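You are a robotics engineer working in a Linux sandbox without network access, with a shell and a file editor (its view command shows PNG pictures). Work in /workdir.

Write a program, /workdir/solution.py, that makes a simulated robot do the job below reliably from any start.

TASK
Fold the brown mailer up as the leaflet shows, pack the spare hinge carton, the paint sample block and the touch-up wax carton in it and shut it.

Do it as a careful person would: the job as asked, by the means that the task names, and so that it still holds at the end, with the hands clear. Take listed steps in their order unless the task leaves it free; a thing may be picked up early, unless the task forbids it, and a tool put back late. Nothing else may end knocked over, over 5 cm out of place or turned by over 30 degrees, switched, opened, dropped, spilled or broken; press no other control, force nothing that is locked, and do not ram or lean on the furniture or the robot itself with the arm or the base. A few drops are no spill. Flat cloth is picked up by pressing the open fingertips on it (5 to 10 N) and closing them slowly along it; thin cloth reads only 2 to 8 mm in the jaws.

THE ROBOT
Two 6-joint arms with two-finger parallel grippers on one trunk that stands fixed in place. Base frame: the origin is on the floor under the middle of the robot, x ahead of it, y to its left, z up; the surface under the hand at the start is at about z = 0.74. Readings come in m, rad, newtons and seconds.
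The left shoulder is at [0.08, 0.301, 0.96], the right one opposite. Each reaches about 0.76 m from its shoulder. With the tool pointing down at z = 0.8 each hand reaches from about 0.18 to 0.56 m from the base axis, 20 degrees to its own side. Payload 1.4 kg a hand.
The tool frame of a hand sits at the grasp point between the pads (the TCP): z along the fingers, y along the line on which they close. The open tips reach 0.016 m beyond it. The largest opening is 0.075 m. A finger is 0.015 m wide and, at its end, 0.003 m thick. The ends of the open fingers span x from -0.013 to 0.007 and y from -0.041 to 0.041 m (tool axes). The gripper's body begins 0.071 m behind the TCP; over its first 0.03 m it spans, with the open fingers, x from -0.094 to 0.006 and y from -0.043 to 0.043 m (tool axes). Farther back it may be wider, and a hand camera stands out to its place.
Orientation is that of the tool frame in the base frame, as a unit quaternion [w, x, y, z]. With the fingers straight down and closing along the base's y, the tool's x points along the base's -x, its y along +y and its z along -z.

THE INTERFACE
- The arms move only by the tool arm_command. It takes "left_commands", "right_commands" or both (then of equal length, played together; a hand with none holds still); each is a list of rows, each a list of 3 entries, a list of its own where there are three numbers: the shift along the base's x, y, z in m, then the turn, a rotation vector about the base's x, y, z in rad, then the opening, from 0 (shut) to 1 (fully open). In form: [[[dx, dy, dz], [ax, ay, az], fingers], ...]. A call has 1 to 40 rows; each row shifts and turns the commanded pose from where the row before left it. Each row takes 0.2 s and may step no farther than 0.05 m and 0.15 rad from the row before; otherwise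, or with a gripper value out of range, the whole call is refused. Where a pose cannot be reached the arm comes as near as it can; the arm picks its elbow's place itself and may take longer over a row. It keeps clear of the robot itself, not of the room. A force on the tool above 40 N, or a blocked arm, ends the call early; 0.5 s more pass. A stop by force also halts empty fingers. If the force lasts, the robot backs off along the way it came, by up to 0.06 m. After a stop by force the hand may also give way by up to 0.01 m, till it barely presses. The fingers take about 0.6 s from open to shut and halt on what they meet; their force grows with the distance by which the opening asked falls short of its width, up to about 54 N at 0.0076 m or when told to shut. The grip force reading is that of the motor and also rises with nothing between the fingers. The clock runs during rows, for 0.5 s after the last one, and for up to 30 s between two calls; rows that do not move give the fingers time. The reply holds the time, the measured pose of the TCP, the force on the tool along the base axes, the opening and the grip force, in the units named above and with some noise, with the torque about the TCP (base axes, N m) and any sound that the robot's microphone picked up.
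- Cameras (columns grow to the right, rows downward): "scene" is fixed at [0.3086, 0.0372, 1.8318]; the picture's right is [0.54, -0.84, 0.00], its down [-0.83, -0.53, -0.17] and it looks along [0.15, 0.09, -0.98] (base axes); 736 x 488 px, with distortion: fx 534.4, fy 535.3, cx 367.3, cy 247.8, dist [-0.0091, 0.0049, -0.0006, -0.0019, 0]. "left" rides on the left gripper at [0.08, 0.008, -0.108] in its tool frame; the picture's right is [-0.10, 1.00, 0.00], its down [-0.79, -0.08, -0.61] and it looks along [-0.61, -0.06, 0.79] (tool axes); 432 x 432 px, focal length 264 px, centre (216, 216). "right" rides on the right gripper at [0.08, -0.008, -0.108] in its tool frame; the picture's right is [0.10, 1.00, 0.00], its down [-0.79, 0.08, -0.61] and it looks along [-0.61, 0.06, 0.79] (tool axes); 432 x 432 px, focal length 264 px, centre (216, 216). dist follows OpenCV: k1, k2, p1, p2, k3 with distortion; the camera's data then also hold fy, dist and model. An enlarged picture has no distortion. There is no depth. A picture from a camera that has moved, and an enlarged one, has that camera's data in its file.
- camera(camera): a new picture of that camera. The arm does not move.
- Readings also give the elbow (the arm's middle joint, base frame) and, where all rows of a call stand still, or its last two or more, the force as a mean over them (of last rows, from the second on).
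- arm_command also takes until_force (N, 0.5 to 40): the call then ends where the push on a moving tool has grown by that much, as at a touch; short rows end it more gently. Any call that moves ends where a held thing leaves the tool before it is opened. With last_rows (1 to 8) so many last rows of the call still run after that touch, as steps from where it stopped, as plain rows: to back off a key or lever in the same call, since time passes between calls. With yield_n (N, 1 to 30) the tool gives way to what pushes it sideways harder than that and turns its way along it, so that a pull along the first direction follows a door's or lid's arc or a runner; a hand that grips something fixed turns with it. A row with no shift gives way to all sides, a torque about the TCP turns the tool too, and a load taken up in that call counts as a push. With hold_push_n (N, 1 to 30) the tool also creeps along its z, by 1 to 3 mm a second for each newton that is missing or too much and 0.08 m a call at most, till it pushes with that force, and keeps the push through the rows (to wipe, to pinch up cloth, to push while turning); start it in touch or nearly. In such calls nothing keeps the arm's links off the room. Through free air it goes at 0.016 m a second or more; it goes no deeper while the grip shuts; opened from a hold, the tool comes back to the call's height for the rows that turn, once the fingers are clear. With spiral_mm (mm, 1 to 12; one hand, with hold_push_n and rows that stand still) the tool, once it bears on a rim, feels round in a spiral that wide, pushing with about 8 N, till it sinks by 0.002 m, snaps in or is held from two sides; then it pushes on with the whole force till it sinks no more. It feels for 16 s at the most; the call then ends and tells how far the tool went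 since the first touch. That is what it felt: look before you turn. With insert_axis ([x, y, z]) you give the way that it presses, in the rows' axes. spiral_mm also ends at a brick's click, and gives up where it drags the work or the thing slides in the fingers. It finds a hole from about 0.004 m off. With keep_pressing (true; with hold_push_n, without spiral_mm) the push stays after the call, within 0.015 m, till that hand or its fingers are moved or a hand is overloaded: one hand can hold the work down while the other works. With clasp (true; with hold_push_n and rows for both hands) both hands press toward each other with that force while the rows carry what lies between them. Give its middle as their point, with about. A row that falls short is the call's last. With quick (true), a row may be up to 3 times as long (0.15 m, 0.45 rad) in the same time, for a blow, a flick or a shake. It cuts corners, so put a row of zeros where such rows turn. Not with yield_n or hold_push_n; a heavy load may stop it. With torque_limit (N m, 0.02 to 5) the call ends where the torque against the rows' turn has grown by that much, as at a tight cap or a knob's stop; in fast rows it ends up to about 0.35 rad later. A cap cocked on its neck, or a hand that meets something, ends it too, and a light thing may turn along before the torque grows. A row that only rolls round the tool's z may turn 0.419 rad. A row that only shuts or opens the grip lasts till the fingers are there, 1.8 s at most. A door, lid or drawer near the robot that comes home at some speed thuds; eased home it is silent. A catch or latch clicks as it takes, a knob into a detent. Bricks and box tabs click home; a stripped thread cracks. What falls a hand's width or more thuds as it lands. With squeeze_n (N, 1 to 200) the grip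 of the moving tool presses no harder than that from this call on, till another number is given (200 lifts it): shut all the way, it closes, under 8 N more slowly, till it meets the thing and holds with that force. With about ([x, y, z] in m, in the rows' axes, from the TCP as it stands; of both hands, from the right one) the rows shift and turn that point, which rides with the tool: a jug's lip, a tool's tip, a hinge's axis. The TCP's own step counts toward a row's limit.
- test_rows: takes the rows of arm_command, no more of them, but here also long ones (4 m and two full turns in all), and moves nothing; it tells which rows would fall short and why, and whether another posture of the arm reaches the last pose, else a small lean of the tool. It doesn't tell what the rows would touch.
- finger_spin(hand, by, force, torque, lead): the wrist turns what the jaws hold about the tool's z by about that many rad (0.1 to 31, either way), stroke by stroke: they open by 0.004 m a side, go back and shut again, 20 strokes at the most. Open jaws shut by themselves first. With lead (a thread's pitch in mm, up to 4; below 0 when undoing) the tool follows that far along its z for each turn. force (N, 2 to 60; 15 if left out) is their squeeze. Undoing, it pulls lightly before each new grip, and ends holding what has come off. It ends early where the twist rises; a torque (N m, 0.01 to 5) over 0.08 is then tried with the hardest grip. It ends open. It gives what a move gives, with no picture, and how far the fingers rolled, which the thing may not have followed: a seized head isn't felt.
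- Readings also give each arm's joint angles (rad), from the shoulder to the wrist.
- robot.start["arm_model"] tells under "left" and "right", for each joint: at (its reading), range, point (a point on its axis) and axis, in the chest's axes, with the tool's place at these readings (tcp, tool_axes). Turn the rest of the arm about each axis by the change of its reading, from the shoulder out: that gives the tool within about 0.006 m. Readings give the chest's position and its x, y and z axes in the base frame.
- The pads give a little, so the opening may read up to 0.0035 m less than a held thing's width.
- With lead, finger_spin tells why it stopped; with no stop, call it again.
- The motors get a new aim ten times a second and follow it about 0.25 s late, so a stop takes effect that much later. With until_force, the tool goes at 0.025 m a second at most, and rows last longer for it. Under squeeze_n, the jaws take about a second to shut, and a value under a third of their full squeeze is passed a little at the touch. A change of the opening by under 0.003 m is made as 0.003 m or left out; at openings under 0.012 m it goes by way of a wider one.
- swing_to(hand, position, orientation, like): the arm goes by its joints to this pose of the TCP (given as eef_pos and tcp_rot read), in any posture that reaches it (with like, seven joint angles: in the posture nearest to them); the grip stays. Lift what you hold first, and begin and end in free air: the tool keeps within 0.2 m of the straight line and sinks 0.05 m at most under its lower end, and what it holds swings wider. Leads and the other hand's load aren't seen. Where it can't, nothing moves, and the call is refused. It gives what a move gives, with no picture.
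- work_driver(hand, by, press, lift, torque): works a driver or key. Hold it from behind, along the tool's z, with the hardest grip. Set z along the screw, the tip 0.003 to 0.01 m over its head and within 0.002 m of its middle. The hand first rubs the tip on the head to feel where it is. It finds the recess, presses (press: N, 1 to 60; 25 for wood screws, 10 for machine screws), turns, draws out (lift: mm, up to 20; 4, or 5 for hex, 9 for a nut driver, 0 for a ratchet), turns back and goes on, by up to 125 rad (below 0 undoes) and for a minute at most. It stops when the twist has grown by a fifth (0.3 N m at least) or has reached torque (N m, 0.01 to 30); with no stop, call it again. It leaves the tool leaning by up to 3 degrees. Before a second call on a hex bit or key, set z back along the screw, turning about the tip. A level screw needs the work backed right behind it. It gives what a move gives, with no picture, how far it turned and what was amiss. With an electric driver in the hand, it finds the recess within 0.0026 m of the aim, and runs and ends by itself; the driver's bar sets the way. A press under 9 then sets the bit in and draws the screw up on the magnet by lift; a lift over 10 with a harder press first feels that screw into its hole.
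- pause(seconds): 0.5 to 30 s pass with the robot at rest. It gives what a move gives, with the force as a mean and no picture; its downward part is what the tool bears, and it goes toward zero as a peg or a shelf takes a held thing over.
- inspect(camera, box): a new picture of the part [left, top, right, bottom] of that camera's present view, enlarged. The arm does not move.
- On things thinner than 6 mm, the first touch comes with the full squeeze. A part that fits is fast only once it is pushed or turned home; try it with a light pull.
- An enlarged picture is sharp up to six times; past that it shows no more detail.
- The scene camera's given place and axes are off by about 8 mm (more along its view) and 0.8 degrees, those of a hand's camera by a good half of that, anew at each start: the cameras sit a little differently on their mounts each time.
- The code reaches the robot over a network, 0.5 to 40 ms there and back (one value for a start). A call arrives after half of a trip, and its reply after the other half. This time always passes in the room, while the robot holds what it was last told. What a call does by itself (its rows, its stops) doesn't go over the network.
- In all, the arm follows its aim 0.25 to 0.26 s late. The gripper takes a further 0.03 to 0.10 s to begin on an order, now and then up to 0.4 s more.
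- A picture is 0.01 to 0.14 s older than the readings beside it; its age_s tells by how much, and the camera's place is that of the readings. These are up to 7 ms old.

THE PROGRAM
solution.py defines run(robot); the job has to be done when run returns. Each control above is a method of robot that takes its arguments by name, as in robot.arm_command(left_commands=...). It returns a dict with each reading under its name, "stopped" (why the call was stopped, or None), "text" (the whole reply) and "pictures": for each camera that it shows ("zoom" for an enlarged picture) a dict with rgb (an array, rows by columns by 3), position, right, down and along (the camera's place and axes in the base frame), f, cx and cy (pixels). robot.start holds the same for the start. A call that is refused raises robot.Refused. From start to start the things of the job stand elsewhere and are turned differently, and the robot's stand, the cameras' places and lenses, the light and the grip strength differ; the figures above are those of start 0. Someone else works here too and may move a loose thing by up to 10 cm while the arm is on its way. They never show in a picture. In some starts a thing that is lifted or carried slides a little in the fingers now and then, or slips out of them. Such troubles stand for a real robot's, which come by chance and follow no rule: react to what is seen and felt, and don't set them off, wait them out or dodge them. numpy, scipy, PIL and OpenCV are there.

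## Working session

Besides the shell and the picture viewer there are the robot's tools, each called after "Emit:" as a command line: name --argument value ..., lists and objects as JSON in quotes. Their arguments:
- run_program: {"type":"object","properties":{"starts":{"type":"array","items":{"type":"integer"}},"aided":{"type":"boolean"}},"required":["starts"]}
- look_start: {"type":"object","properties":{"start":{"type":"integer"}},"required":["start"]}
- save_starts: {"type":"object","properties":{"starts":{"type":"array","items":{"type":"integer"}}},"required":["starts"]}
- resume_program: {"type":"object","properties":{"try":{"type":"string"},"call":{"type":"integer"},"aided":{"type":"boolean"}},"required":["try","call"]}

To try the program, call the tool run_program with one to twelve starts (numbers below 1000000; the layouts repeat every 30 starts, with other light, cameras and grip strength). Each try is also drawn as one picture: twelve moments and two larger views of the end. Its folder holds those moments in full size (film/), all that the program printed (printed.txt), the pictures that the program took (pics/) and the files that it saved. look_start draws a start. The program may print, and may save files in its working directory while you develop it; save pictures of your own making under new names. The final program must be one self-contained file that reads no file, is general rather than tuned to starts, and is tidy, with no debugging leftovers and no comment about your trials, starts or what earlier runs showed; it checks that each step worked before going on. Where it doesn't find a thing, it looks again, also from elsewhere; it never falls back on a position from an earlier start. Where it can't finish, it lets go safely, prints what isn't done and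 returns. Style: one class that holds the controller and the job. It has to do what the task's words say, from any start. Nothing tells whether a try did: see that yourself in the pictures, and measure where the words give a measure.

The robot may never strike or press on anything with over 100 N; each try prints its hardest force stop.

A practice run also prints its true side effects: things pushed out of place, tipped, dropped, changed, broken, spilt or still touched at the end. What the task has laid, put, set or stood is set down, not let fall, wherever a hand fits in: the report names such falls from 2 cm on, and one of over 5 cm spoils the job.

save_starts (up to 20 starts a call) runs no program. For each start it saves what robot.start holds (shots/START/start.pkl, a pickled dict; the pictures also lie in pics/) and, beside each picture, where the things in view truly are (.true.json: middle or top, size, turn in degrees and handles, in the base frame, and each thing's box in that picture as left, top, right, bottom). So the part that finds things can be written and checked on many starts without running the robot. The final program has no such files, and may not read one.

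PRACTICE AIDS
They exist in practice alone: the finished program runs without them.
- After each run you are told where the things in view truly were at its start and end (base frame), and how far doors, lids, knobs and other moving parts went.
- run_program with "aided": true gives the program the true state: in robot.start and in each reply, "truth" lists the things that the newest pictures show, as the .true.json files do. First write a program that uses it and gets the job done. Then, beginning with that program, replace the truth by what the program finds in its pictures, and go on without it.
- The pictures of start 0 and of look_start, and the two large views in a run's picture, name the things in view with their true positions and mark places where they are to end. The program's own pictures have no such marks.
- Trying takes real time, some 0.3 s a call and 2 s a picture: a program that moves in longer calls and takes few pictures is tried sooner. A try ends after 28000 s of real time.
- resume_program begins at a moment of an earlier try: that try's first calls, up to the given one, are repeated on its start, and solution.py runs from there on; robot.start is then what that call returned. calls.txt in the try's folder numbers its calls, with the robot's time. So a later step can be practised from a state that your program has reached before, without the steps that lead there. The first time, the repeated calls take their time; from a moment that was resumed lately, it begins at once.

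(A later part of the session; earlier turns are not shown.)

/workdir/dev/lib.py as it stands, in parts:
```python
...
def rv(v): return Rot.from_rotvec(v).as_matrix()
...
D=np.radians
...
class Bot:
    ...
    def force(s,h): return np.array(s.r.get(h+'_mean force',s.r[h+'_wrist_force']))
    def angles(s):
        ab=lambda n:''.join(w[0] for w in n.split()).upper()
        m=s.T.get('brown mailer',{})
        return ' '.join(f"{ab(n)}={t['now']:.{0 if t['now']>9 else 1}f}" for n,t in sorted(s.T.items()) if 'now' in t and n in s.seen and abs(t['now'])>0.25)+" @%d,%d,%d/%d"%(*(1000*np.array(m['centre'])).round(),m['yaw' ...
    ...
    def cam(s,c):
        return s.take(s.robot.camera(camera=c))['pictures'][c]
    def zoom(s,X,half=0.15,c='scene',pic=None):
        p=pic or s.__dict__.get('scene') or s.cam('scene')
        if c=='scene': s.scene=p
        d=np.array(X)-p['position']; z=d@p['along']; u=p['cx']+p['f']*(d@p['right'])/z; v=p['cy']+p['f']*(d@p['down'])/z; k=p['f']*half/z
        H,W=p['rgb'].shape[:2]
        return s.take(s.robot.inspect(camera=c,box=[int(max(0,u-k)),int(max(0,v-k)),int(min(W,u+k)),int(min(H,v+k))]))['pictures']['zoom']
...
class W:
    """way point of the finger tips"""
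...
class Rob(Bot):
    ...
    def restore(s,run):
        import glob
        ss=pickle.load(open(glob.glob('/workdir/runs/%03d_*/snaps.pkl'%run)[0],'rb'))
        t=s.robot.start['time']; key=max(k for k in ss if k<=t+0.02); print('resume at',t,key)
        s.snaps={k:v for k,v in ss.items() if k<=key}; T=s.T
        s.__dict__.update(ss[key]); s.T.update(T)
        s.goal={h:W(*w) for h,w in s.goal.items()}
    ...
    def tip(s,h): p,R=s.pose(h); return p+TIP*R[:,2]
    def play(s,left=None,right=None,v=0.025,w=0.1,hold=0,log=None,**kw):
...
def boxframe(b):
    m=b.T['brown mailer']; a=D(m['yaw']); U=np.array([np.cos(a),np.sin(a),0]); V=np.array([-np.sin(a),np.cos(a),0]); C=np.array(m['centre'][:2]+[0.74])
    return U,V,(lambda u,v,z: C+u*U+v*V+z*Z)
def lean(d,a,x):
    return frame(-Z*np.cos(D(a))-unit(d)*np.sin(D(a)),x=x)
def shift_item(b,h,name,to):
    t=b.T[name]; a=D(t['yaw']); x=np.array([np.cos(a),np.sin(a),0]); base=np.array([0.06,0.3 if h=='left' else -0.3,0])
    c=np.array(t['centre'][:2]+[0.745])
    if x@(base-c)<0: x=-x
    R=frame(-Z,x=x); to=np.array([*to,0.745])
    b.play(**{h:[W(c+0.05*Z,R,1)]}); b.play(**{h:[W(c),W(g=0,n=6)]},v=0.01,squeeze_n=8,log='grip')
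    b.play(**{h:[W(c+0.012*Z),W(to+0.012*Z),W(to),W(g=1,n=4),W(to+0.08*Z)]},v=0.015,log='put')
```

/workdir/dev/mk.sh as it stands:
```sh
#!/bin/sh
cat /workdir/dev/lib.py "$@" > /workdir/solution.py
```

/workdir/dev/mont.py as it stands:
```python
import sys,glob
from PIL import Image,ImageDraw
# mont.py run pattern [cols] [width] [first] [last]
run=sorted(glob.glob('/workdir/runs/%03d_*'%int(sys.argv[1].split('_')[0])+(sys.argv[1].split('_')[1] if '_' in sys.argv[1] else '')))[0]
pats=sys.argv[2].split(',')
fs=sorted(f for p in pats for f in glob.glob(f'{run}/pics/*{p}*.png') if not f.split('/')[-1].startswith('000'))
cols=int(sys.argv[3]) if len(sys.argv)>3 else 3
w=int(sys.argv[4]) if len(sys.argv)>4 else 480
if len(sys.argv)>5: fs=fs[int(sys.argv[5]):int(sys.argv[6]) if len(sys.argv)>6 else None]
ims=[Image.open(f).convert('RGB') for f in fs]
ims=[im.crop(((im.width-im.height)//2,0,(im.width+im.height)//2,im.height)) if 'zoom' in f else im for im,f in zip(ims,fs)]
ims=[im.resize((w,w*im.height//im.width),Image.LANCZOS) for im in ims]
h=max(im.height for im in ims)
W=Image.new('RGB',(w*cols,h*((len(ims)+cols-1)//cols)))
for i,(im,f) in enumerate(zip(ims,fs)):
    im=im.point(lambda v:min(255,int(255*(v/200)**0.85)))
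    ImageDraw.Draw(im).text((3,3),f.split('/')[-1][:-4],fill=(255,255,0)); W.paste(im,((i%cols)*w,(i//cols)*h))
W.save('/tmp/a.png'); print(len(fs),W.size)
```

View /tmp/a.png

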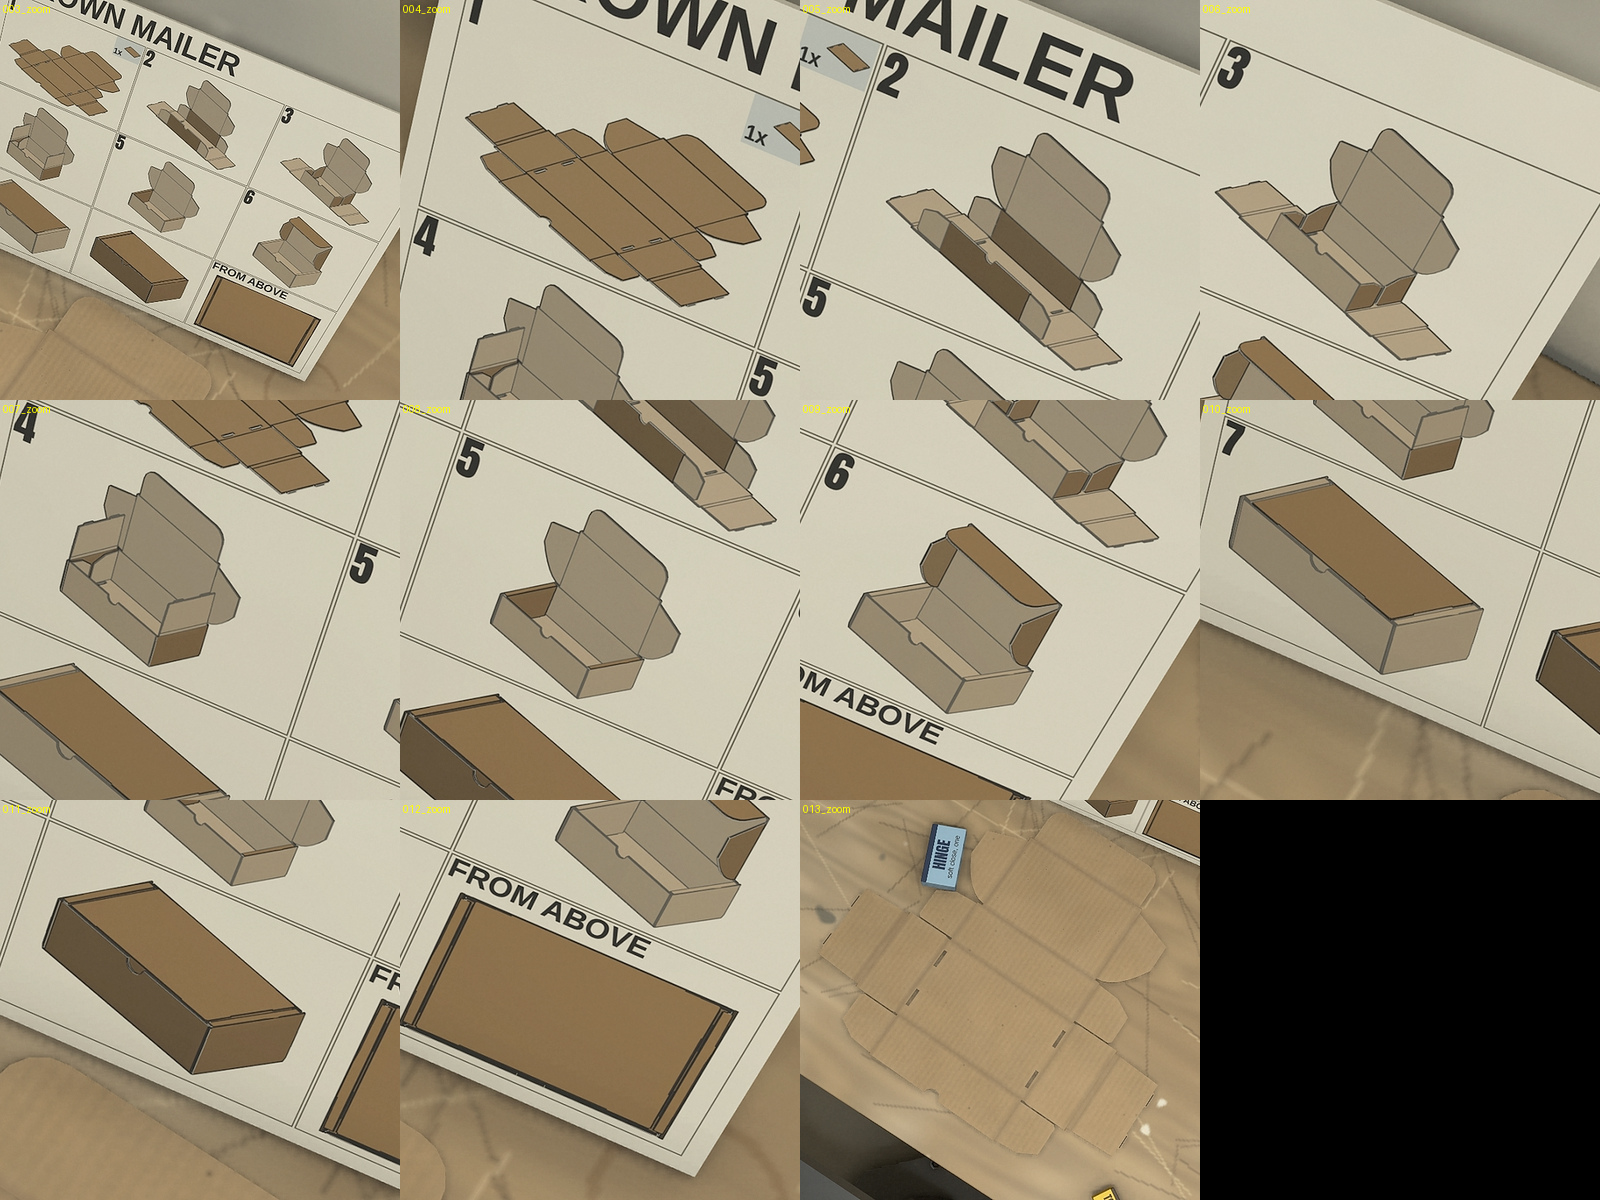

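```bash
cd /workdir
python3 - <<'E'
import json,numpy as np
for s in range(30):
    T={t['name']:t for t in json.load(open(f'/workdir/shots/{s}/pics/000_scene.true.json'))['things']}
    m=T.get('brown mailer'); print(s,m and (m['centre'],m['yaw'],m['size']),end=' | ' if s%2==0 else '\n')
E
cat > dev/prims.py <<'E'

def other(h): return 'left' if h=='right' else 'right'
def natural(h,d):
    """tool x square to d, on the robot's side"""
    x=np.cross(Z,d); return x if x[0]<0 else -x
def slant(h,d,a): return lean(d,a,natural(h,d))
def press(b,h,p,R,f,up=0.03):
    b.play(**{h:[W(p+up*Z,R,0)]},v=0.04,w=0.14)
    b.play(**{h:[W(p),W(F=-f*Z,n=3)]},v=0.015,log='hold')
def rise(b,h,dz=0.04,d=np.zeros(3)):
    b.play(**{h:[W(n=3),W(b.goal[h].p+dz*Z+d)]},v=0.03)
def edge_lift(b,h,H,d,L,N,angles,tau,la=12,ti=10,ya=12,v=0.004):
    x=natural(h,d); c=-x
    R=rv(np.cross(c,-d)*D(ya))@rv(np.cross(c,-Z)*D(ti))@lean(d,la,x)
    o=R@np.array([-0.006,0.0375*np.sign(R[:,1]@d),0])
    Q=lambda p,F=(0,0,0),n=None: W(p-o,R,1,F=F,n=n)
    b.play(**{h:[Q(H+(L+0.018)*d+0.04*Z)]},v=0.04,w=0.14)
    b.play(**{h:[Q(H+(L+0.016)*d),W(F=-3*Z,n=3)]},v=0.012,hold=3)
    z0=(b.tip(h)-b.goal[h].p)[2]; H=H+z0*Z
    b.play(**{h:[Q(H+L*d,-2.5*Z-3*d,4),W(F=-N*d-2.5*Z,n=4),Q(H+L*d+0.002*Z,-N*d,2)]},v=0.005,log='in z0=%.1f'%(z0*1000))
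    for al in angles:
        c,s=np.cos(D(al)),np.sin(D(al)); r=c*d+s*Z; t=c*Z-s*d
        b.play(**{h:[Q(H+0.004*Z+L*r,-N*r+tau/L*min(1,al/18)*t)]},v=v if al<16 else 2.5*v,hold=1,log='a%d'%al)
E
cat > dev/g1.py <<'E'
def main(robot):
    b=Rob(robot); U,V,P=boxframe(b); L,F='left','right'
    b.play(left=W(P(0,0.25,0.2)),right=W(P(0,-0.1,0.15)),v=0.04)
    shift_item(b,F,'touch-up wax carton',(0.33,-0.42)) if 0 else None
    press(b,F,P(0,-0.03,0.003),slant(F,-V,35),14)
    edge_lift(b,L,P(0,0.0615,0),V,0.2415,7,(2,5,10,15,25,35,45),0.33)
    b.cam('left')
    p=b.goal[L].p
    b.play(left=[W(n=4),W(p+0.04*V+0.0*Z),W(p+0.09*V+0.03*Z)],v=0.02,hold=2,log='off')
    rise(b,F,0.05,-0.12*V)
    b.play(left=[W(P(0,0.2,0.2),slant(L,V,20),0)],v=0.04,log='free')
    press(b,L,P(0,0.095,0.003),slant(L,V,20),6,up=0.05)
    b.zoom(P(0,0.05,0),0.3); b.cam('right')
E
sh dev/mk.sh dev/prims.py dev/g1.py; python3 -c "
import json
for t in json.load(open('shots/16/pics/000_scene.true.json'))['things']:
    if 'now' not in t: print(t)"
```

```text
0 ([0.43, 0.126, 0.741], -92.0, [0.206, 0.123, 0.003]) | 1 ([0.417, 0.004, 0.741], -174.0, [0.206, 0.123, 0.003])
2 ([0.397, 0.041, 0.741], -126.0, [0.206, 0.123, 0.003]) | 3 ([0.428, -0.028, 0.741], -24.0, [0.206, 0.123, 0.003])
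4 ([0.491, 0.058, 0.741], -170.0, [0.206, 0.123, 0.003]) | 5 ([0.478, 0.059, 0.741], -143.0, [0.206, 0.123, 0.003])
6 ([0.362, 0.178, 0.741], -152.0, [0.206, 0.123, 0.003]) | 7 ([0.407, -0.081, 0.741], 144.0, [0.206, 0.123, 0.003])
8 ([0.385, 0.059, 0.741], -68.0, [0.206, 0.123, 0.003]) | 9 ([0.385, 0.07, 0.741], -84.0, [0.206, 0.123, 0.003])
10 ([0.474, -0.067, 0.741], 48.0, [0.206, 0.123, 0.003]) | 11 ([0.336, -0.181, 0.741], -28.0, [0.206, 0.123, 0.003])
12 ([0.413, -0.112, 0.741], 86.0, [0.206, 0.123, 0.003]) | 13 ([0.437, -0.04, 0.741], 119.0, [0.206, 0.123, 0.003])
14 ([0.484, 0.06, 0.741], 41.0, [0.206, 0.123, 0.003]) | 15 ([0.461, 0.022, 0.741], 139.0, [0.206, 0.123, 0.003])
16 ([0.429, -0.071, 0.741], 0.0, [0.206, 0.123, 0.003]) | 17 ([0.549, -0.004, 0.741], 72.0, [0.206, 0.123, 0.003])
18 ([0.344, 0.107, 0.741], -106.0, [0.206, 0.123, 0.003]) | 19 ([0.417, 0.03, 0.741], -180.0, [0.206, 0.123, 0.003])
20 ([0.464, -0.071, 0.741], -176.0, [0.206, 0.123, 0.003]) | 21 ([0.491, -0.213, 0.741], 14.0, [0.206, 0.123, 0.003])
22 ([0.382, -0.098, 0.741], -137.0, [0.206, 0.123, 0.003]) | 23 ([0.458, 0.014, 0.741], -130.0, [0.206, 0.123, 0.003])
24 ([0.389, -0.137, 0.741], -168.0, [0.206, 0.123, 0.003]) | 25 ([0.402, 0.055, 0.741], -87.0, [0.206, 0.123, 0.003])
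26 ([0.423, 0.04, 0.741], 160.0, [0.206, 0.123, 0.003]) | 27 ([0.438, 0.011, 0.741], 87.0, [0.206, 0.123, 0.003])
28 ([0.447, 0.103, 0.741], -41.0, [0.206, 0.123, 0.003]) | 29 ([0.489, 0.049, 0.741], 147.0, [0.206, 0.123, 0.003])
{'name': 'brown mailer', 'centre': [0.429, -0.071, 0.741], 'size': [0.206, 0.123, 0.003], 'yaw': 0.0, 'tilt': 0, 'foot_top_z': [0.74, 0.743], 'box': [335, 182, 422, 250]}
{'name': 'spare hinge carton', 'centre': [0.408, 0.501, 0.75], 'size': [0.085, 0.048, 0.02], 'yaw': -63.0, 'tilt': 0, 'foot_top_z': [0.74, 0.76], 'box': [272, 409, 296, 450]}
{'name': 'brown mailer inside', 'top': [0.429, -0.067, 0.743], 'size': [0.162, 0.096], 'yaw': 0.0}
{'name': 'paint sample block', 'centre': [0.252, 0.528, 0.748], 'size': [0.08, 0.05, 0.016], 'yaw': -93.0, 'tilt': 0, 'foot_top_z': [0.74, 0.756], 'box': [323, 450, 360, 486]}
{'name': 'touch-up wax carton', 'centre': [0.399, -0.301, 0.749], 'size': [0.08, 0.03, 0.018], 'yaw': 15.0, 'tilt': 0, 'foot_top_z': [0.74, 0.758]}
```

Emit:
run_program --starts '[16]' --aided true

```text
start 16: the program ran to its end; ended at 23 s after 12 calls; force stops 0; side effects: spares is still touched; picture: runs/034_start16/film.png
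truly, at the start (base frame, m): brown mailer middle [0.429, -0.071, 0.741], turned 0.0 degrees; spare hinge carton middle [0.408, 0.501, 0.75], turned -63.0 degrees; brown mailer inside top [0.429, -0.067, 0.743], turned 0.0 degrees; paint sample block middle [0.252, 0.528, 0.748], turned -93.0 degrees; touch-up wax carton middle [0.399, -0.301, 0.749], turned 15.0 degrees; brown mailer left wall top middle [0.257, -0.071, 0.741], turned to 0.0 degrees (shut 90.0, open 0.0); brown mailer left outer wall middle [0.293, -0.071, 0.741], turned to 0.0 degrees (shut 90.0, open 0.0); brown mailer left inner wall middle [0.222, -0.071, 0.741], turned to 0.0 degrees (shut 90.0, open 0.0); brown mailer left back ear middle [0.301, 0.021, 0.741], turned to 0.0 degrees (shut 90.0, open 0.0); brown mailer left front ear middle [0.302, -0.164, 0.741], turned to -0.0 degrees (shut 90.0, open 0.0); brown mailer back wall middle [0.429, 0.023, 0.741], turned to -0.0 degrees (shut 90.0, open 0.0); brown mailer left lid wing middle [0.312, 0.116, 0.741], turned to 0.0 degrees (shut 90.0, open 0.0); brown mailer front wall middle [0.429, -0.165, 0.741], turned to 0.0 degrees (shut 90.0, open 0.0); brown mailer lid middle [0.429, 0.115, 0.741], turned to -0.0 degrees (shut 90.0, open 0.0); brown mailer right outer wall middle [0.565, -0.071, 0.741], turned to 0.0 degrees (shut 90.0, open 0.0); brown mailer right back ear middle [0.556, 0.022, 0.741], turned to 0.0 degrees (shut 90.0, open 0.0)
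truly, at the end (base frame, m): brown mailer middle [0.429, -0.072, 0.741], turned 0.0 degrees; spare hinge carton middle [0.408, 0.501, 0.75], turned -63.0 degrees; brown mailer inside top [0.429, -0.068, 0.743], turned 0.0 degrees; paint sample block middle [0.252, 0.528, 0.748], turned -93.0 degrees; touch-up wax carton middle [0.399, -0.301, 0.749], turned 15.0 degrees; brown mailer front wall middle [0.429, -0.165, 0.742], turned to 0.0 degrees (shut 90.0, open 0.0); brown mailer left front ear middle [0.302, -0.165, 0.742], turned to 0.0 degrees (shut 90.0, open 0.0); brown mailer right front ear middle [0.557, -0.164, 0.742], turned to 0.0 degrees (shut 90.0, open 0.0); brown mailer left outer wall middle [0.293, -0.072, 0.742], turned to 0.0 degrees (shut 90.0, open 0.0); brown mailer back wall middle [0.429, 0.023, 0.742], turned to 0.0 degrees (shut 90.0, open 0.0); brown mailer right outer wall middle [0.565, -0.071, 0.742], turned to 0.0 degrees (shut 90.0, open 0.0); brown mailer lid middle [0.428, 0.115, 0.742], turned to 0.2 degrees (shut 90.0, open 0.0); brown mailer left wall top middle [0.257, -0.072, 0.742], turned to -0.0 degrees (shut 90.0, open 0.0); brown mailer tuck flap middle [0.428, 0.204, 0.742], turned to -0.0 degrees (shut 90.0, open 0.0); brown mailer right wall top middle [0.601, -0.071, 0.742], turned to -0.0 degrees (shut 90.0, open 0.0); brown mailer left back ear middle [0.301, 0.021, 0.742], turned to 0.0 degrees (shut 90.0, open 0.0)
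truly, parts that move: brown mailer left wall top turns from 90 (shut) to 0 (open) degrees: 0 at the start, 0 to 0 on the way, -0 at the end; brown mailer left outer wall turns from 90 (shut) to 0 (open) degrees: 0 at the start, 0 to 0 on the way, 0 at the end; brown mailer left inner wall turns from 90 (shut) to 0 (open) degrees: 0 at the start, 0 to 0 on the way, -0 at the end; brown mailer left back ear turns from 90 (shut) to 0 (open) degrees: 0 at the start, 0 to 0 on the way, 0 at the end; brown mailer left front ear turns from 90 (shut) to 0 (open) degrees: -0 at the start, -0 to -0 on the way, 0 at the end; brown mailer back wall turns from 90 (shut) to 0 (open) degrees: -0 at the start, -0 to 7.3 on the way, 0 at the end; brown mailer left lid wing turns from 90 (shut) to 0 (open) degrees: 0 at the start, -0.1 to 0 on the way, -0.1 at the end; brown mailer front wall turns from 90 (shut) to 0 (open) degrees: 0 at the start, 0 to 0 on the way, 0 at the end
hold[6.0] r: e[-8 -2 -8] F[ 0  1 13]  @429,-71,741/0
in z0=-0.4[12.4] l: e[ 2 -3 -1] F[ 1  6 -1]  @429,-71,741/0
a2[13.7] l: e[ 2 -2 -3] F[ 0  6 -2] BW=0.9 L=1.1 @429,-71,741/0
a5[15.2] l: e[ 1 -2 -5] F[ 0  6 -2] BW=2.2 L=2.6 @429,-71,741/0
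a10[17.1] l: e[ 1 -2 -5] F[ 0  7 -2] BW=4.8 L=5.6 TF=1.4 @429,-71,741/0
a15[19.1] l: e[ 1 -2 -4] F[ 0  5 -1] BW=7.3 L=8.9 TF=2.9 @429,-71,741/0
a25[20.8] l: e[ -4 -28  -1] F[-1  0 -1]  @429,-72,741/0
a35[22.6] l: e[  4 -33  -6] F[-4  2  0]  @429,-72,741/0
IK left 0.029671587064943158 [0.3346 0.8877 0.7693 1.5359 1.3413 0.1267]
halted
```

```bash
cd /workdir; cat > dev/g2.py <<'E'
def main(robot):
    b=Rob(robot); b.restore(34); U,V,P=boxframe(b); h='left'; d=V
    def trial(la,ti,ya,N,hv,v,tau,angles):
        x=natural(h,d); c=-x; H=P(-0.02,hv,0); L=0.303-hv
        R=rv(np.cross(c,-d)*D(ya))@rv(np.cross(c,-Z)*D(ti))@lean(d,la,x)
        o=R@np.array([-0.006 if ti>0 else 0.004,0.0375*np.sign(R[:,1]@d),0])
        Q=lambda p,F=(0,0,0),n=None: W(p-o,R,1,F=F,n=n)
        b.play(**{h:[Q(H+(L+0.018)*d+0.04*Z)]},v=0.04,w=0.14)
        b.play(**{h:[Q(H+(L+0.016)*d),W(F=-3*Z,n=3)]},v=0.012,hold=3)
        z0=(b.tip(h)-b.goal[h].p)[2]; H=H+z0*Z
        b.play(**{h:[Q(H+L*d,-2.5*Z-3*d,4),W(F=-N*d-2.5*Z,n=4),Q(H+L*d+0.002*Z,-N*d,2)]},v=0.005)
        out=[]; last=''
        for al in angles:
            c,s=np.cos(D(al)),np.sin(D(al)); r=c*d+s*Z; t=c*Z-s*d
            b.play(**{h:[Q(H+0.004*Z+L*r,-N*r+tau/L*min(1,al/18)*t)]},v=v,hold=1)
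            e=b.tip(h)-b.goal[h].p; a=[b.T[k]['now'] for k in('back wall','lid','tuck flap')]
            if sum(a)<al*0.5: out.append('X%d'%al); break
            last='%d: %d %d %d e%d,%d F%d,%d'%(al,*a,e@d*1000,e[2]*1000,b.force(h)@d,b.force(h)[2])
        out.append(last)
        p=b.goal[h].p
        b.play(left=[W(n=4),W(p+0.03*V),W(P(0,0.35,p[2]-0.74+0.03))],v=0.02,hold=2)
        a=[b.T[k]['now'] for k in('back wall','lid','tuck flap')]
        print(la,ti,ya,N,hv,v,*out,'rest',a,'t',b.r['time'])
        return sum(a)>3
    A=(4,8,12,16,20,24,28,32,36,40)
    for t in ((12,-15,-12,7,0.0615,0.003,0.3,A),(12,-15,-12,9,0.1263,0.003,0.3,A),(5,-15,-12,9,0.1263,0.003,0.3,A),(15,0,0,9,0.1263,0.002,0.3,A)):
        if trial(*t): break
E
sh dev/mk.sh dev/prims.py dev/g2.py; cat runs/034_start16/calls.txt | head -5
```

```text
1 2.9 s arm_command
2 4.5 s arm_command
3 6.0 s arm_command
4 7.3 s arm_command
5 9.8 s arm_command
```

Emit:
resume_program --try "034_start16" --call 3 --aided true

```text
start 16: the program ran to its end; ended at 54 s after 24 calls; force stops 0; side effects: spares is still touched; picture: runs/035_start16/film.png
truly, at the start (base frame, m): brown mailer middle [0.429, -0.071, 0.741], turned 0.0 degrees; spare hinge carton middle [0.408, 0.501, 0.75], turned -63.0 degrees; brown mailer inside top [0.429, -0.067, 0.743], turned 0.0 degrees; paint sample block middle [0.252, 0.528, 0.748], turned -93.0 degrees; touch-up wax carton middle [0.399, -0.301, 0.749], turned 15.0 degrees; brown mailer left wall top middle [0.257, -0.071, 0.741], turned to 0.0 degrees (shut 90.0, open 0.0); brown mailer left outer wall middle [0.293, -0.071, 0.741], turned to 0.0 degrees (shut 90.0, open 0.0); brown mailer left inner wall middle [0.222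, -0.071, 0.741], turned to 0.0 degrees (shut 90.0, open 0.0); brown mailer left back ear middle [0.301, 0.021, 0.741], turned to 0.0 degrees (shut 90.0, open 0.0); brown mailer left front ear middle [0.302, -0.164, 0.741], turned to -0.0 degrees (shut 90.0, open 0.0); brown mailer back wall middle [0.429, 0.023, 0.741], turned to -0.0 degrees (shut 90.0, open 0.0); brown mailer left lid wing middle [0.312, 0.116, 0.741], turned to 0.0 degrees (shut 90.0, open 0.0); brown mailer front wall middle [0.429, -0.165, 0.741], turned to 0.0 degrees (shut 90.0, open 0.0); brown mailer lid middle [0.429, 0.115, 0.741], turned to -0.0 degrees (shut 90.0, open 0.0); brown mailer right outer wall middle [0.565, -0.071, 0.741], turned to 0.0 degrees (shut 90.0, open 0.0); brown mailer right back ear middle [0.556, 0.022, 0.741], turned to 0.0 degrees (shut 90.0, open 0.0)
truly, at the end (base frame, m): brown mailer middle [0.431, -0.08, 0.741], turned 1.0 degrees; spare hinge carton middle [0.408, 0.501, 0.75], turned -63.0 degrees; brown mailer inside top [0.431, -0.076, 0.743], turned 1.0 degrees; paint sample block middle [0.252, 0.528, 0.748], turned -93.0 degrees; touch-up wax carton middle [0.399, -0.301, 0.749], turned 15.0 degrees; brown mailer front wall middle [0.432, -0.174, 0.742], turned to 0.3 degrees (shut 90.0, open 0.0); brown mailer left front ear middle [0.304, -0.175, 0.742], turned to 0.0 degrees (shut 90.0, open 0.0); brown mailer left outer wall middle [0.295, -0.082, 0.742], turned to 0.0 degrees (shut 90.0, open 0.0); brown mailer right front ear middle [0.559, -0.172, 0.742], turned to 0.0 degrees (shut 90.0, open 0.0); brown mailer back wall middle [0.429, 0.014, 0.741], turned to -0.0 degrees (shut 90.0, open 0.0); brown mailer right outer wall middle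 [0.567, -0.079, 0.742], turned to 0.0 degrees (shut 90.0, open 0.0); brown mailer left wall top middle [0.259, -0.082, 0.742], turned to -0.0 degrees (shut 90.0, open 0.0); brown mailer tuck flap middle [0.427, 0.194, 0.755], turned to 0.6 degrees (shut 90.0, open 0.0); brown mailer right wall top middle [0.602, -0.078, 0.742], turned to -0.0 degrees (shut 90.0, open 0.0); brown mailer left back ear middle [0.302, 0.011, 0.742], turned to 0.0 degrees (shut 90.0, open 0.0); brown mailer right back ear middle [0.557, 0.014, 0.742], turned to 0.0 degrees (shut 90.0, open 0.0)
truly, parts that move: brown mailer left wall top turns from 90 (shut) to 0 (open) degrees: 0 at the start, 0 to 0 on the way, -0 at the end; brown mailer left outer wall turns from 90 (shut) to 0 (open) degrees: 0 at the start, 0 to 0 on the way, 0 at the end; brown mailer left inner wall turns from 90 (shut) to 0 (open) degrees: 0 at the start, 0 to 0 on the way, -0 at the end; brown mailer left back ear turns from 90 (shut) to 0 (open) degrees: 0 at the start, 0 to 0 on the way, 0 at the end; brown mailer left front ear turns from 90 (shut) to 0 (open) degrees: -0 at the start, -0 to -0 on the way, 0 at the end; brown mailer back wall turns from 90 (shut) to 0 (open) degrees: -0 at the start, -0 to 13.1 on the way, -0 at the end; brown mailer left lid wing turns from 90 (shut) to 0 (open) degrees: 0 at the start, -0.1 to 0 on the way, -0.1 at the end; brown mailer front wall turns from 90 (shut) to 0 (open) degrees: 0 at the start, 0 to 0.3 on the way, 0.3 at the end
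resume at 6.0 6.0
12 -15 -12 7 0.0615 0.003 X24 20: 10 11 3 e-9,-2 F4,-2 rest [-0.0, 0.2, 0.2] t 27.2
12 -15 -12 9 0.1263 0.003 40: 13 24 6 e-14,-7 F4,-1 rest [-0.0, 24.2, 0.6] t 53.8
```

```bash
cd /workdir; cat > dev/g3.py <<'E'
def tipbox(h,y,k=22):
    s=1 if h=='left' else -1
    c=np.array([0.08,0.008*s,-0.108]); r=np.array([-0.1*s,1,0]); dn=np.array([-0.79,-0.08*s,-0.61]); al=np.array([-0.61,-0.06*s,0.79])
    d=np.array([0,y,0.016])-c; u=216+264*(d@r)/(d@al); v=216+264*(d@dn)/(d@al)
    return [int(u-k),int(v-k),int(u+k),int(v+k)]
def main(robot):
    b=Rob(robot); b.restore(34); U,V,P=boxframe(b); h='left'; d=V
    def trial(la,ti,ya,N,hv,v,tau,angles):
        x=natural(h,d); c=-x; H=P(-0.02,hv,0); L=0.303-hv
        R=rv(np.cross(c,-d)*D(ya))@rv(np.cross(c,-Z)*D(ti))@lean(d,la,x)
        o=R@np.array([-0.006 if ti>0 else 0.004,0.0375*np.sign(R[:,1]@d),0])
        Q=lambda p,F=(0,0,0),n=None: W(p-o,R,1,F=F,n=n)
        b.play(**{h:[Q(H+(L+0.018)*d+0.04*Z)]},v=0.04,w=0.14)
        b.play(**{h:[Q(H+(L+0.016)*d),W(F=-3*Z,n=3)]},v=0.012,hold=3)
        z0=(b.tip(h)-b.goal[h].p)[2]; H=H+z0*Z
        b.play(**{h:[Q(H+L*d,-2.5*Z-3*d,4),W(F=-N*d-2.5*Z,n=4)]},v=0.005,hold=1)
        box=tipbox(h,0.0375*np.sign(R[:,1]@d)); robot.inspect(camera=h,box=box)
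        b.play(**{h:[Q(H+L*d+0.002*Z,-N*d,2)]})
        for al in angles:
            c,s=np.cos(D(al)),np.sin(D(al)); r=c*d+s*Z; t=c*Z-s*d
            b.play(**{h:[Q(H+0.004*Z+L*r,-N*r+tau/L*min(1,al/18)*t)]},v=v,hold=1,log='a%d'%al)
            robot.inspect(camera=h,box=box)
    trial(12,-15,-12,7,0.0615,0.003,0.3,(2,5,8,12,16,20,24))
E
sh dev/mk.sh dev/prims.py dev/g3.py
```

```text
(no output)
```

Emit:
resume_program --try "034_start16" --call 3 --aided true

```text
start 16: the program ran to its end; ended at 26 s after 19 calls; force stops 0; side effects: spares is still touched; spares flap is still touched; picture: runs/036_start16/film.png
truly, at the start (base frame, m): brown mailer middle [0.429, -0.071, 0.741], turned 0.0 degrees; spare hinge carton middle [0.408, 0.501, 0.75], turned -63.0 degrees; brown mailer inside top [0.429, -0.067, 0.743], turned 0.0 degrees; paint sample block middle [0.252, 0.528, 0.748], turned -93.0 degrees; touch-up wax carton middle [0.399, -0.301, 0.749], turned 15.0 degrees; brown mailer left wall top middle [0.257, -0.071, 0.741], turned to 0.0 degrees (shut 90.0, open 0.0); brown mailer left outer wall middle [0.293, -0.071, 0.741], turned to 0.0 degrees (shut 90.0, open 0.0); brown mailer left inner wall middle [0.222, -0.071, 0.741], turned to 0.0 degrees (shut 90.0, open 0.0); brown mailer left back ear middle [0.301, 0.021, 0.741], turned to 0.0 degrees (shut 90.0, open 0.0); brown mailer left front ear middle [0.302, -0.164, 0.741], turned to -0.0 degrees (shut 90.0, open 0.0); brown mailer back wall middle [0.429, 0.023, 0.741], turned to -0.0 degrees (shut 90.0, open 0.0); brown mailer left lid wing middle [0.312, 0.116, 0.741], turned to 0.0 degrees (shut 90.0, open 0.0); brown mailer front wall middle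 [0.429, -0.165, 0.741], turned to 0.0 degrees (shut 90.0, open 0.0); brown mailer lid middle [0.429, 0.115, 0.741], turned to -0.0 degrees (shut 90.0, open 0.0); brown mailer right outer wall middle [0.565, -0.071, 0.741], turned to 0.0 degrees (shut 90.0, open 0.0); brown mailer right back ear middle [0.556, 0.022, 0.741], turned to 0.0 degrees (shut 90.0, open 0.0)
truly, at the end (base frame, m): brown mailer middle [0.429, -0.071, 0.741], turned 0.0 degrees; spare hinge carton middle [0.408, 0.501, 0.75], turned -63.0 degrees; brown mailer inside top [0.429, -0.067, 0.743], turned 0.0 degrees; paint sample block middle [0.252, 0.528, 0.748], turned -93.0 degrees; touch-up wax carton middle [0.399, -0.301, 0.749], turned 15.0 degrees; brown mailer tuck flap middle [0.428, 0.186, 0.822], turned to 6.0 degrees (shut 90.0, open 0.0); brown mailer front wall middle [0.429, -0.165, 0.742], turned to 0.0 degrees (shut 90.0, open 0.0); brown mailer lid middle [0.428, 0.108, 0.78], turned to 14.9 degrees (shut 90.0, open 0.0); brown mailer left front ear middle [0.302, -0.165, 0.742], turned to 0.0 degrees (shut 90.0, open 0.0); brown mailer back wall middle [0.429, 0.022, 0.748], turned to 11.2 degrees (shut 90.0, open 0.0); brown mailer right front ear middle [0.557, -0.164, 0.742], turned to 0.0 degrees (shut 90.0, open 0.0); brown mailer left outer wall middle [0.293, -0.072, 0.742], turned to 0.0 degrees (shut 90.0, open 0.0); brown mailer left lid wing middle [0.312, 0.108, 0.781], turned to 0.0 degrees (shut 90.0, open 0.0); brown mailer right outer wall middle [0.565, -0.071, 0.742], turned to 0.0 degrees (shut 90.0, open 0.0); brown mailer right lid wing middle [0.545, 0.109, 0.781], turned to 0.0 degrees (shut 90.0, open 0.0); brown mailer left wall top middle [0.257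, -0.072, 0.742], turned to -0.0 degrees (shut 90.0, open 0.0)
truly, parts that move: brown mailer left wall top turns from 90 (shut) to 0 (open) degrees: 0 at the start, 0 to 0 on the way, -0 at the end; brown mailer left outer wall turns from 90 (shut) to 0 (open) degrees: 0 at the start, 0 to 0 on the way, 0 at the end; brown mailer left inner wall turns from 90 (shut) to 0 (open) degrees: 0 at the start, 0 to 0 on the way, -0 at the end; brown mailer left back ear turns from 90 (shut) to 0 (open) degrees: 0 at the start, 0 to 0 on the way, 0 at the end; brown mailer left front ear turns from 90 (shut) to 0 (open) degrees: -0 at the start, -0 to -0 on the way, 0 at the end; brown mailer back wall turns from 90 (shut) to 0 (open) degrees: -0 at the start, -0 to 11.2 on the way, 11.2 at the end; brown mailer left lid wing turns from 90 (shut) to 0 (open) degrees: 0 at the start, 0 to 0 on the way, 0 at the end; brown mailer front wall turns from 90 (shut) to 0 (open) degrees: 0 at the start, 0 to 0 on the way, 0 at the end
resume at 6.0 6.0
a2[14.9] l: e[-3  0 -6] F[ 0  6 -2] BW=0.7 L=0.9 @429,-71,741/0
a5[16.6] l: e[-3  0 -4] F[-1  6 -2] BW=2.5 L=2.9 @429,-71,741/0
a8[18.4] l: e[-3 -1 -2] F[-1  7 -2] BW=4.1 L=4.9 TF=1.0 @429,-71,741/0
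a12[20.3] l: e[-4 -1 -2] F[-1  5 -2] BW=6.1 L=7.3 TF=2.2 @429,-71,741/0
a16[22.3] l: e[-4 -1 -2] F[ 0  7 -2] BW=8.0 L=10 TF=3.3 @429,-71,741/0
a20[24.2] l: e[-4 -2 -2] F[-1  8 -1] BW=10 L=12 TF=4.6 @429,-71,741/0
a24[26.2] l: e[-4 -2 -3] F[-1  8  0] BW=11 L=15 TF=6.0 @429,-71,741/0
```

```bash
cd /workdir; python3 dev/mont.py 36 zoom 4 380
```

```text
8 (1520, 760)
```

View /tmp/a.png

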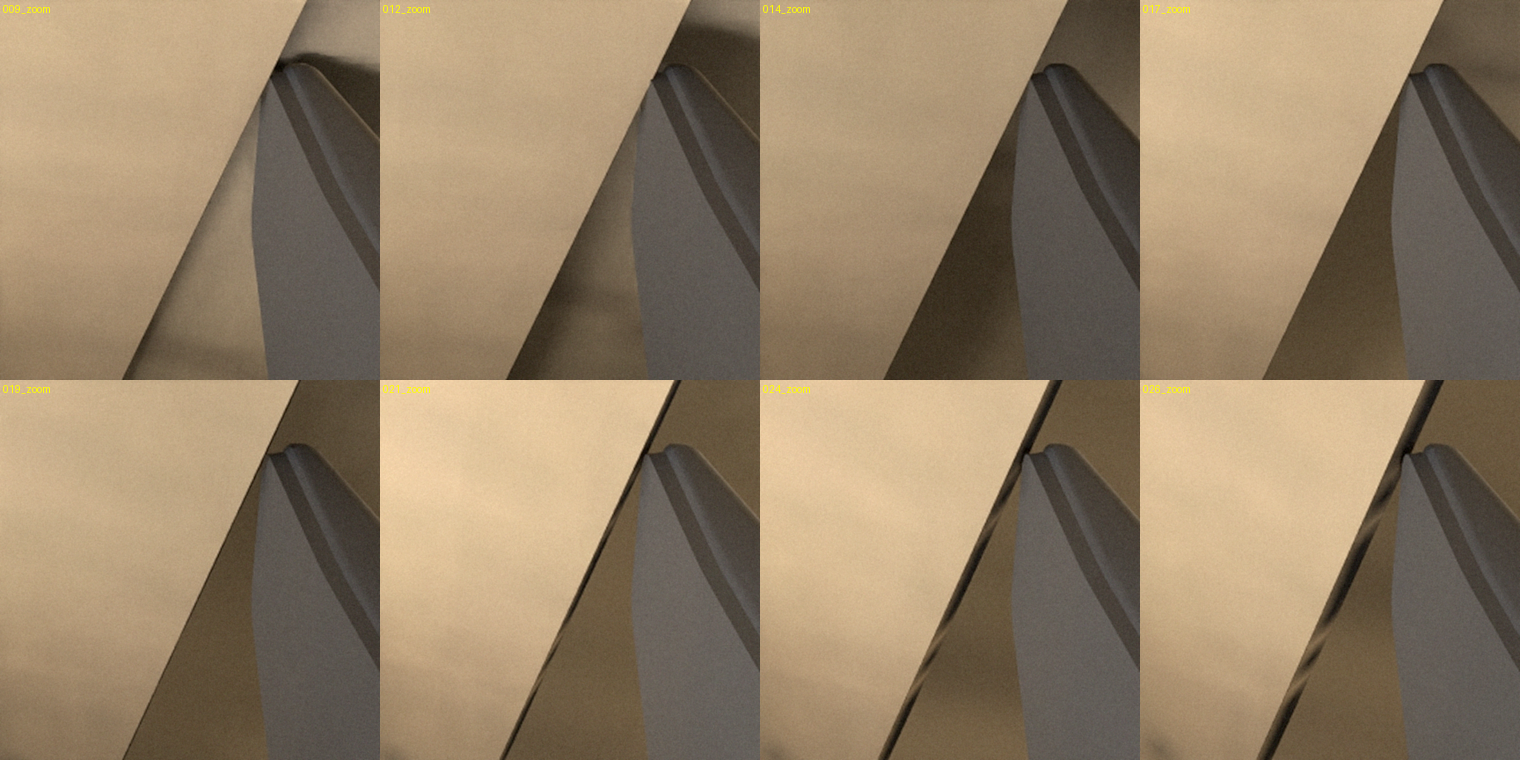

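```bash
cd /workdir; cat > dev/prims.py <<'E'

def other(h): return 'left' if h=='right' else 'right'
def natural(h,d):
    """tool x square to d, on the robot's side"""
    x=np.cross(Z,d); return x if x[0]<0 else -x
def slant(h,d,a): return lean(d,a,natural(h,d))
def press(b,h,p,R,f,up=0.03,side=np.zeros(3)):
    b.play(**{h:[W(p+up*Z,R,0)]},v=0.04,w=0.14)
    b.play(**{h:[W(p),W(F=-f*Z+side,n=3)]},v=0.015,log='hold')
def rise(b,h,dz=0.04,d=np.zeros(3)):
    p=b.goal[h].p
    b.play(**{h:[W(n=3),W(p+dz*Z),W(p+dz*Z+d)]},v=0.03)
def polar(d,a):
    c,s=np.cos(D(a)),np.sin(D(a)); return c*d+s*Z,c*Z-s*d
def edge_lift(b,h,H,d,L,N,top,tau,la=12,ti=-15,ya=-12,v=0.003):
    x=natural(h,d); c=-x
    R=rv(np.cross(c,-d)*D(ya))@rv(np.cross(c,-Z)*D(ti))@lean(d,la,x)
    o=R@np.array([-0.006 if ti>0 else 0.004,0.0375*np.sign(R[:,1]@d),0])
    Q=lambda p,F=(0,0,0),n=None: W(p-o,R,1,F=F,n=n)
    b.play(**{h:[Q(H+(L+0.018)*d+0.04*Z)]},v=0.04,w=0.14)
    b.play(**{h:[Q(H+(L+0.016)*d),W(F=-3*Z,n=3)]},v=0.012,hold=3)
    z0=(b.tip(h)-b.goal[h].p)[2]; H=H+z0*Z
    b.play(**{h:[Q(H+L*d,-2.5*Z-3*d,4),W(F=-N*d-2.5*Z,n=4),W(F=-N*d-2.5*Z,n=2),Q(H+L*d+0.002*Z,-N*d,2)]},v=0.005,log='in z0=%.1f'%(z0*1000))
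    for a0,a1 in((0,top/3),(top/3,2*top/3),(2*top/3,top)):
        ws=[]
        for al in np.linspace(a0,a1,4)[1:]:
            r,t=polar(d,al); ws.append(Q(H+0.004*Z+L*r,-N*r+tau/L*min(1,al/18)*t))
        b.play(**{h:ws},v=v,hold=1,log='a%d'%a1)
    p=b.goal[h].p
    b.play(**{h:[W(n=4),W(p+0.02*d),W(p+(0.035+L*(1-np.cos(D(top))))*d+0.01*Z)]},v=0.02,hold=1,log='off')
def sweep(b,h,H,d,path,tau,N=0,v=0.012,log='sweep',hold=2):
    """path: (angle, radius, lean)"""
    ws=[]
    for (a0,r0,l0),(a1,r1,l1) in zip(path,path[1:]):
        for k in np.linspace(0,1,int(abs(a1-a0)//12)+2)[1:]:
            a,rad=a0+k*(a1-a0),r0+k*(r1-r0); r,t=polar(d,a)
            ws.append(W(H+rad*r-0.004*t,slant(h,d,l0+k*(l1-l0)),0,F=tau/rad*min(1,a/18)*t-N*r))
    b.play(**{h:ws},v=v,hold=hold,log=log)
def under(b,h,H,d,L,la=55,deep=0.013):
    R=slant(h,d,la)
    b.play(**{h:[W(H+(L+0.02)*d+0.04*Z,R,0)]},v=0.04,w=0.14)
    b.play(**{h:[W(H+(L+0.02)*d+0.003*Z),W(F=-2*Z,n=2),W(H+(L-deep)*d+0.003*Z,F=-2*Z-1.5*d)]},v=0.01,hold=1,log='under')
E
cat > dev/g4.py <<'E'
def main(robot):
    b=Rob(robot); U,V,P=boxframe(b); L,F='left','right'
    b.play(left=W(P(0,0.25,0.2)),right=W(P(0,-0.1,0.15)),v=0.04)
    press(b,F,P(0,-0.02,0.003),slant(F,-V,35),18,side=2*V)
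    edge_lift(b,L,P(-0.02,0.1263,0),V,0.1767,9,40,0.3)
    U,V,P=boxframe(b)
    under(b,L,P(0,0.0615,0),V,0.2415)
    sweep(b,L,P(0,0.0615,0.0015),V,[(2,0.228,55),(42,0.228,55)],0.33)
    p=b.goal[L].p
    b.play(left=[W(p+0.08*V-0.05*Z),W(p+0.12*V-0.05*Z),W(p+0.10*V+0.03*Z),W(P(0,0.13,0.14),slant(L,V,15))],v=0.03,log='off')
    rise(b,F,0.05,-0.16*V)
    press(b,L,P(0,0.10,0.003),slant(L,V,15),5,up=0.05)
    b.cam('scene'); print(b.angles())
    U,V,P=boxframe(b)
    b.cam('right')
E
sh dev/mk.sh dev/prims.py dev/g4.py
```

```text
(no output)
```

Emit:
run_program --starts '[16]' --aided true

```text
start 16: the program ran to its end; ended at 45 s after 19 calls; force stops 0; side effects: spares back is still touched; picture: runs/037_start16/film.png
truly, at the start (base frame, m): brown mailer middle [0.429, -0.071, 0.741], turned 0.0 degrees; spare hinge carton middle [0.408, 0.501, 0.75], turned -63.0 degrees; brown mailer inside top [0.429, -0.067, 0.743], turned 0.0 degrees; paint sample block middle [0.252, 0.528, 0.748], turned -93.0 degrees; touch-up wax carton middle [0.399, -0.301, 0.749], turned 15.0 degrees; brown mailer left wall top middle [0.257, -0.071, 0.741], turned to 0.0 degrees (shut 90.0, open 0.0); brown mailer left outer wall middle [0.293, -0.071, 0.741], turned to 0.0 degrees (shut 90.0, open 0.0); brown mailer left inner wall middle [0.222, -0.071, 0.741], turned to 0.0 degrees (shut 90.0, open 0.0); brown mailer left back ear middle [0.301, 0.021, 0.741], turned to 0.0 degrees (shut 90.0, open 0.0); brown mailer left front ear middle [0.302, -0.164, 0.741], turned to -0.0 degrees (shut 90.0, open 0.0); brown mailer back wall middle [0.429, 0.023, 0.741], turned to -0.0 degrees (shut 90.0, open 0.0); brown mailer left lid wing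 middle [0.312, 0.116, 0.741], turned to 0.0 degrees (shut 90.0, open 0.0); brown mailer front wall middle [0.429, -0.165, 0.741], turned to 0.0 degrees (shut 90.0, open 0.0); brown mailer lid middle [0.429, 0.115, 0.741], turned to -0.0 degrees (shut 90.0, open 0.0); brown mailer right outer wall middle [0.565, -0.071, 0.741], turned to 0.0 degrees (shut 90.0, open 0.0); brown mailer right back ear middle [0.556, 0.022, 0.741], turned to 0.0 degrees (shut 90.0, open 0.0)
truly, at the end (base frame, m): brown mailer middle [0.429, -0.071, 0.742], turned 0.0 degrees; spare hinge carton middle [0.408, 0.501, 0.75], turned -63.0 degrees; brown mailer inside top [0.429, -0.067, 0.743], turned 0.0 degrees; paint sample block middle [0.252, 0.528, 0.748], turned -93.0 degrees; touch-up wax carton middle [0.399, -0.301, 0.749], turned 15.0 degrees; brown mailer back wall middle [0.429, 0.023, 0.741], turned to -0.0 degrees (shut 90.0, open 0.0); brown mailer lid middle [0.428, 0.114, 0.751], turned to 9.2 degrees (shut 90.0, open 0.0); brown mailer front wall middle [0.429, -0.165, 0.742], turned to 0.2 degrees (shut 90.0, open 0.0); brown mailer left back ear middle [0.301, 0.021, 0.742], turned to 0.0 degrees (shut 90.0, open 0.0); brown mailer right back ear middle [0.556, 0.022, 0.742], turned to 0.0 degrees (shut 90.0, open 0.0); brown mailer left lid wing middle [0.312, 0.115, 0.751], turned to -0.0 degrees (shut 90.0, open 0.0); brown mailer right lid wing middle [0.545, 0.115, 0.751], turned to -0.0 degrees (shut 90.0, open 0.0); brown mailer tuck flap middle [0.428, 0.202, 0.766], turned to 0.7 degrees (shut 90.0, open 0.0); brown mailer left outer wall middle [0.293, -0.072, 0.742], turned to 0.0 degrees (shut 90.0, open 0.0); brown mailer right front ear middle [0.557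, -0.164, 0.742], turned to 0.0 degrees (shut 90.0, open 0.0); brown mailer right outer wall middle [0.565, -0.071, 0.742], turned to 0.1 degrees (shut 90.0, open 0.0)
truly, parts that move: brown mailer left wall top turns from 90 (shut) to 0 (open) degrees: 0 at the start, 0 to 0 on the way, -0 at the end; brown mailer left outer wall turns from 90 (shut) to 0 (open) degrees: 0 at the start, 0 to 0 on the way, 0 at the end; brown mailer left inner wall turns from 90 (shut) to 0 (open) degrees: 0 at the start, 0 to 0 on the way, -0 at the end; brown mailer left back ear turns from 90 (shut) to 0 (open) degrees: 0 at the start, 0 to 0 on the way, 0 at the end; brown mailer left front ear turns from 90 (shut) to 0 (open) degrees: -0 at the start, -0 to -0 on the way, 0 at the end; brown mailer back wall turns from 90 (shut) to 0 (open) degrees: -0 at the start, -0 to 14.8 on the way, -0 at the end; brown mailer left lid wing turns from 90 (shut) to 0 (open) degrees: 0 at the start, 0 to 0 on the way, -0 at the end; brown mailer front wall turns from 90 (shut) to 0 (open) degrees: 0 at the start, 0 to 0.2 on the way, 0.2 at the end
hold[5.9] r: e[-9 -2 -8] F[ 1 -1 17]  @429,-71,741/0
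in z0=-1.6[12.9] l: e[-4 -1 -1] F[-2  8 -2]  @429,-71,741/0
a13[16.8] l: e[-4  0 -4] F[-1  9 -2] BW=4.1 L=6.3 TF=1.9 @429,-71,741/0
a26[20.6] l: e[-5  3 -4] F[-1 10  0] BW=7.3 L=13 TF=6.2 @429,-71,741/0
a40[24.3] l: e[-5  3 -6] F[0 7 1] BW=0.6 L=35 TF=7.4 @429,-71,741/0
off[26.6] l: e[ 0  0 -1] F[ 2 -1  0] L=8.4 TF=0.8 @429,-71,741/0
under[31.3] l: e[-5  3 -8] F[ 3  4 -1] L=8.4 TF=0.8 @429,-71,741/0
sweep[35.4] l: e[-1  0 -4] F[ 0  1 -3] BW=15 L=34 TF=3.7 @429,-71,741/0
off[39.1] l: e[ 0 -9  0] F[-5  1 -2] L=9 @429,-71,741/0
hold[44.9] l: e[-5  3 -3] F[2 0 9] L=9 TF=0.7 @429,-71,742/0
L=9 TF=0.7 @429,-71,742/0
```

```bash
cd /workdir; cat runs/037_start16/calls.txt | sed -n 9,14p; cat > dev/g4.py <<'E'
def main(robot):
    b=Rob(robot); b.restore(37); U,V,P=boxframe(b); L,F='left','right'
    sweep(b,L,P(0,0.0615,0.0015),V,[(2,0.228,55),(35,0.22,65),(40,0.15,65)],0.3)
    sweep(b,L,P(0,0.0615,0.0015),V,[(40,0.15,65),(60,0.15,65)],0.33)
    p=b.goal[L].p
    b.play(left=[W(p+0.1*V-0.05*Z),W(P(0,0.34,0.06)),W(P(0,0.34,0.17),slant(L,V,15)),W(P(0,0.13,0.14))],v=0.03,log='off')
    rise(b,F,0.05,-0.16*V)
    press(b,L,P(0,0.10,0.003),slant(L,V,15),5,up=0.05)
    b.cam('scene'); print(b.angles())
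    b.cam('right')
    under(b,F,P(0,-0.0615,0),-V,0.0645)
    rise(b,L,0.04)
    press(b,L,P(0,0.03,0.003),slant(L,V,25),16)
    U,V,P=boxframe(b)
    b.cam('right')
    H=P(0,-0.0615,0.0015)
    sweep(b,F,H,-V,[(5,0.052,55),(45,0.052,55)],0.33,2,v=0.008)
    sweep(b,F,H,-V,[(45,0.052,55),(90,0.052,55)],0.33,0,v=0.008)
    sweep(b,F,H,-V,[(90,0.052,55),(120,0.052,60)],0.33,0,v=0.008)
    sweep(b,F,H,-V,[(120,0.052,60),(143,0.052,65)],0.45,0,v=0.008)
    b.cam('right'); b.zoom(P(0,0.05,0),0.3)
E
sh dev/mk.sh dev/prims.py dev/g4.py
```

```text
9 24.3 s arm_command
10 26.6 s arm_command
11 28.5 s arm_command
12 31.3 s arm_command
13 35.4 s arm_command
14 39.1 s arm_command
```

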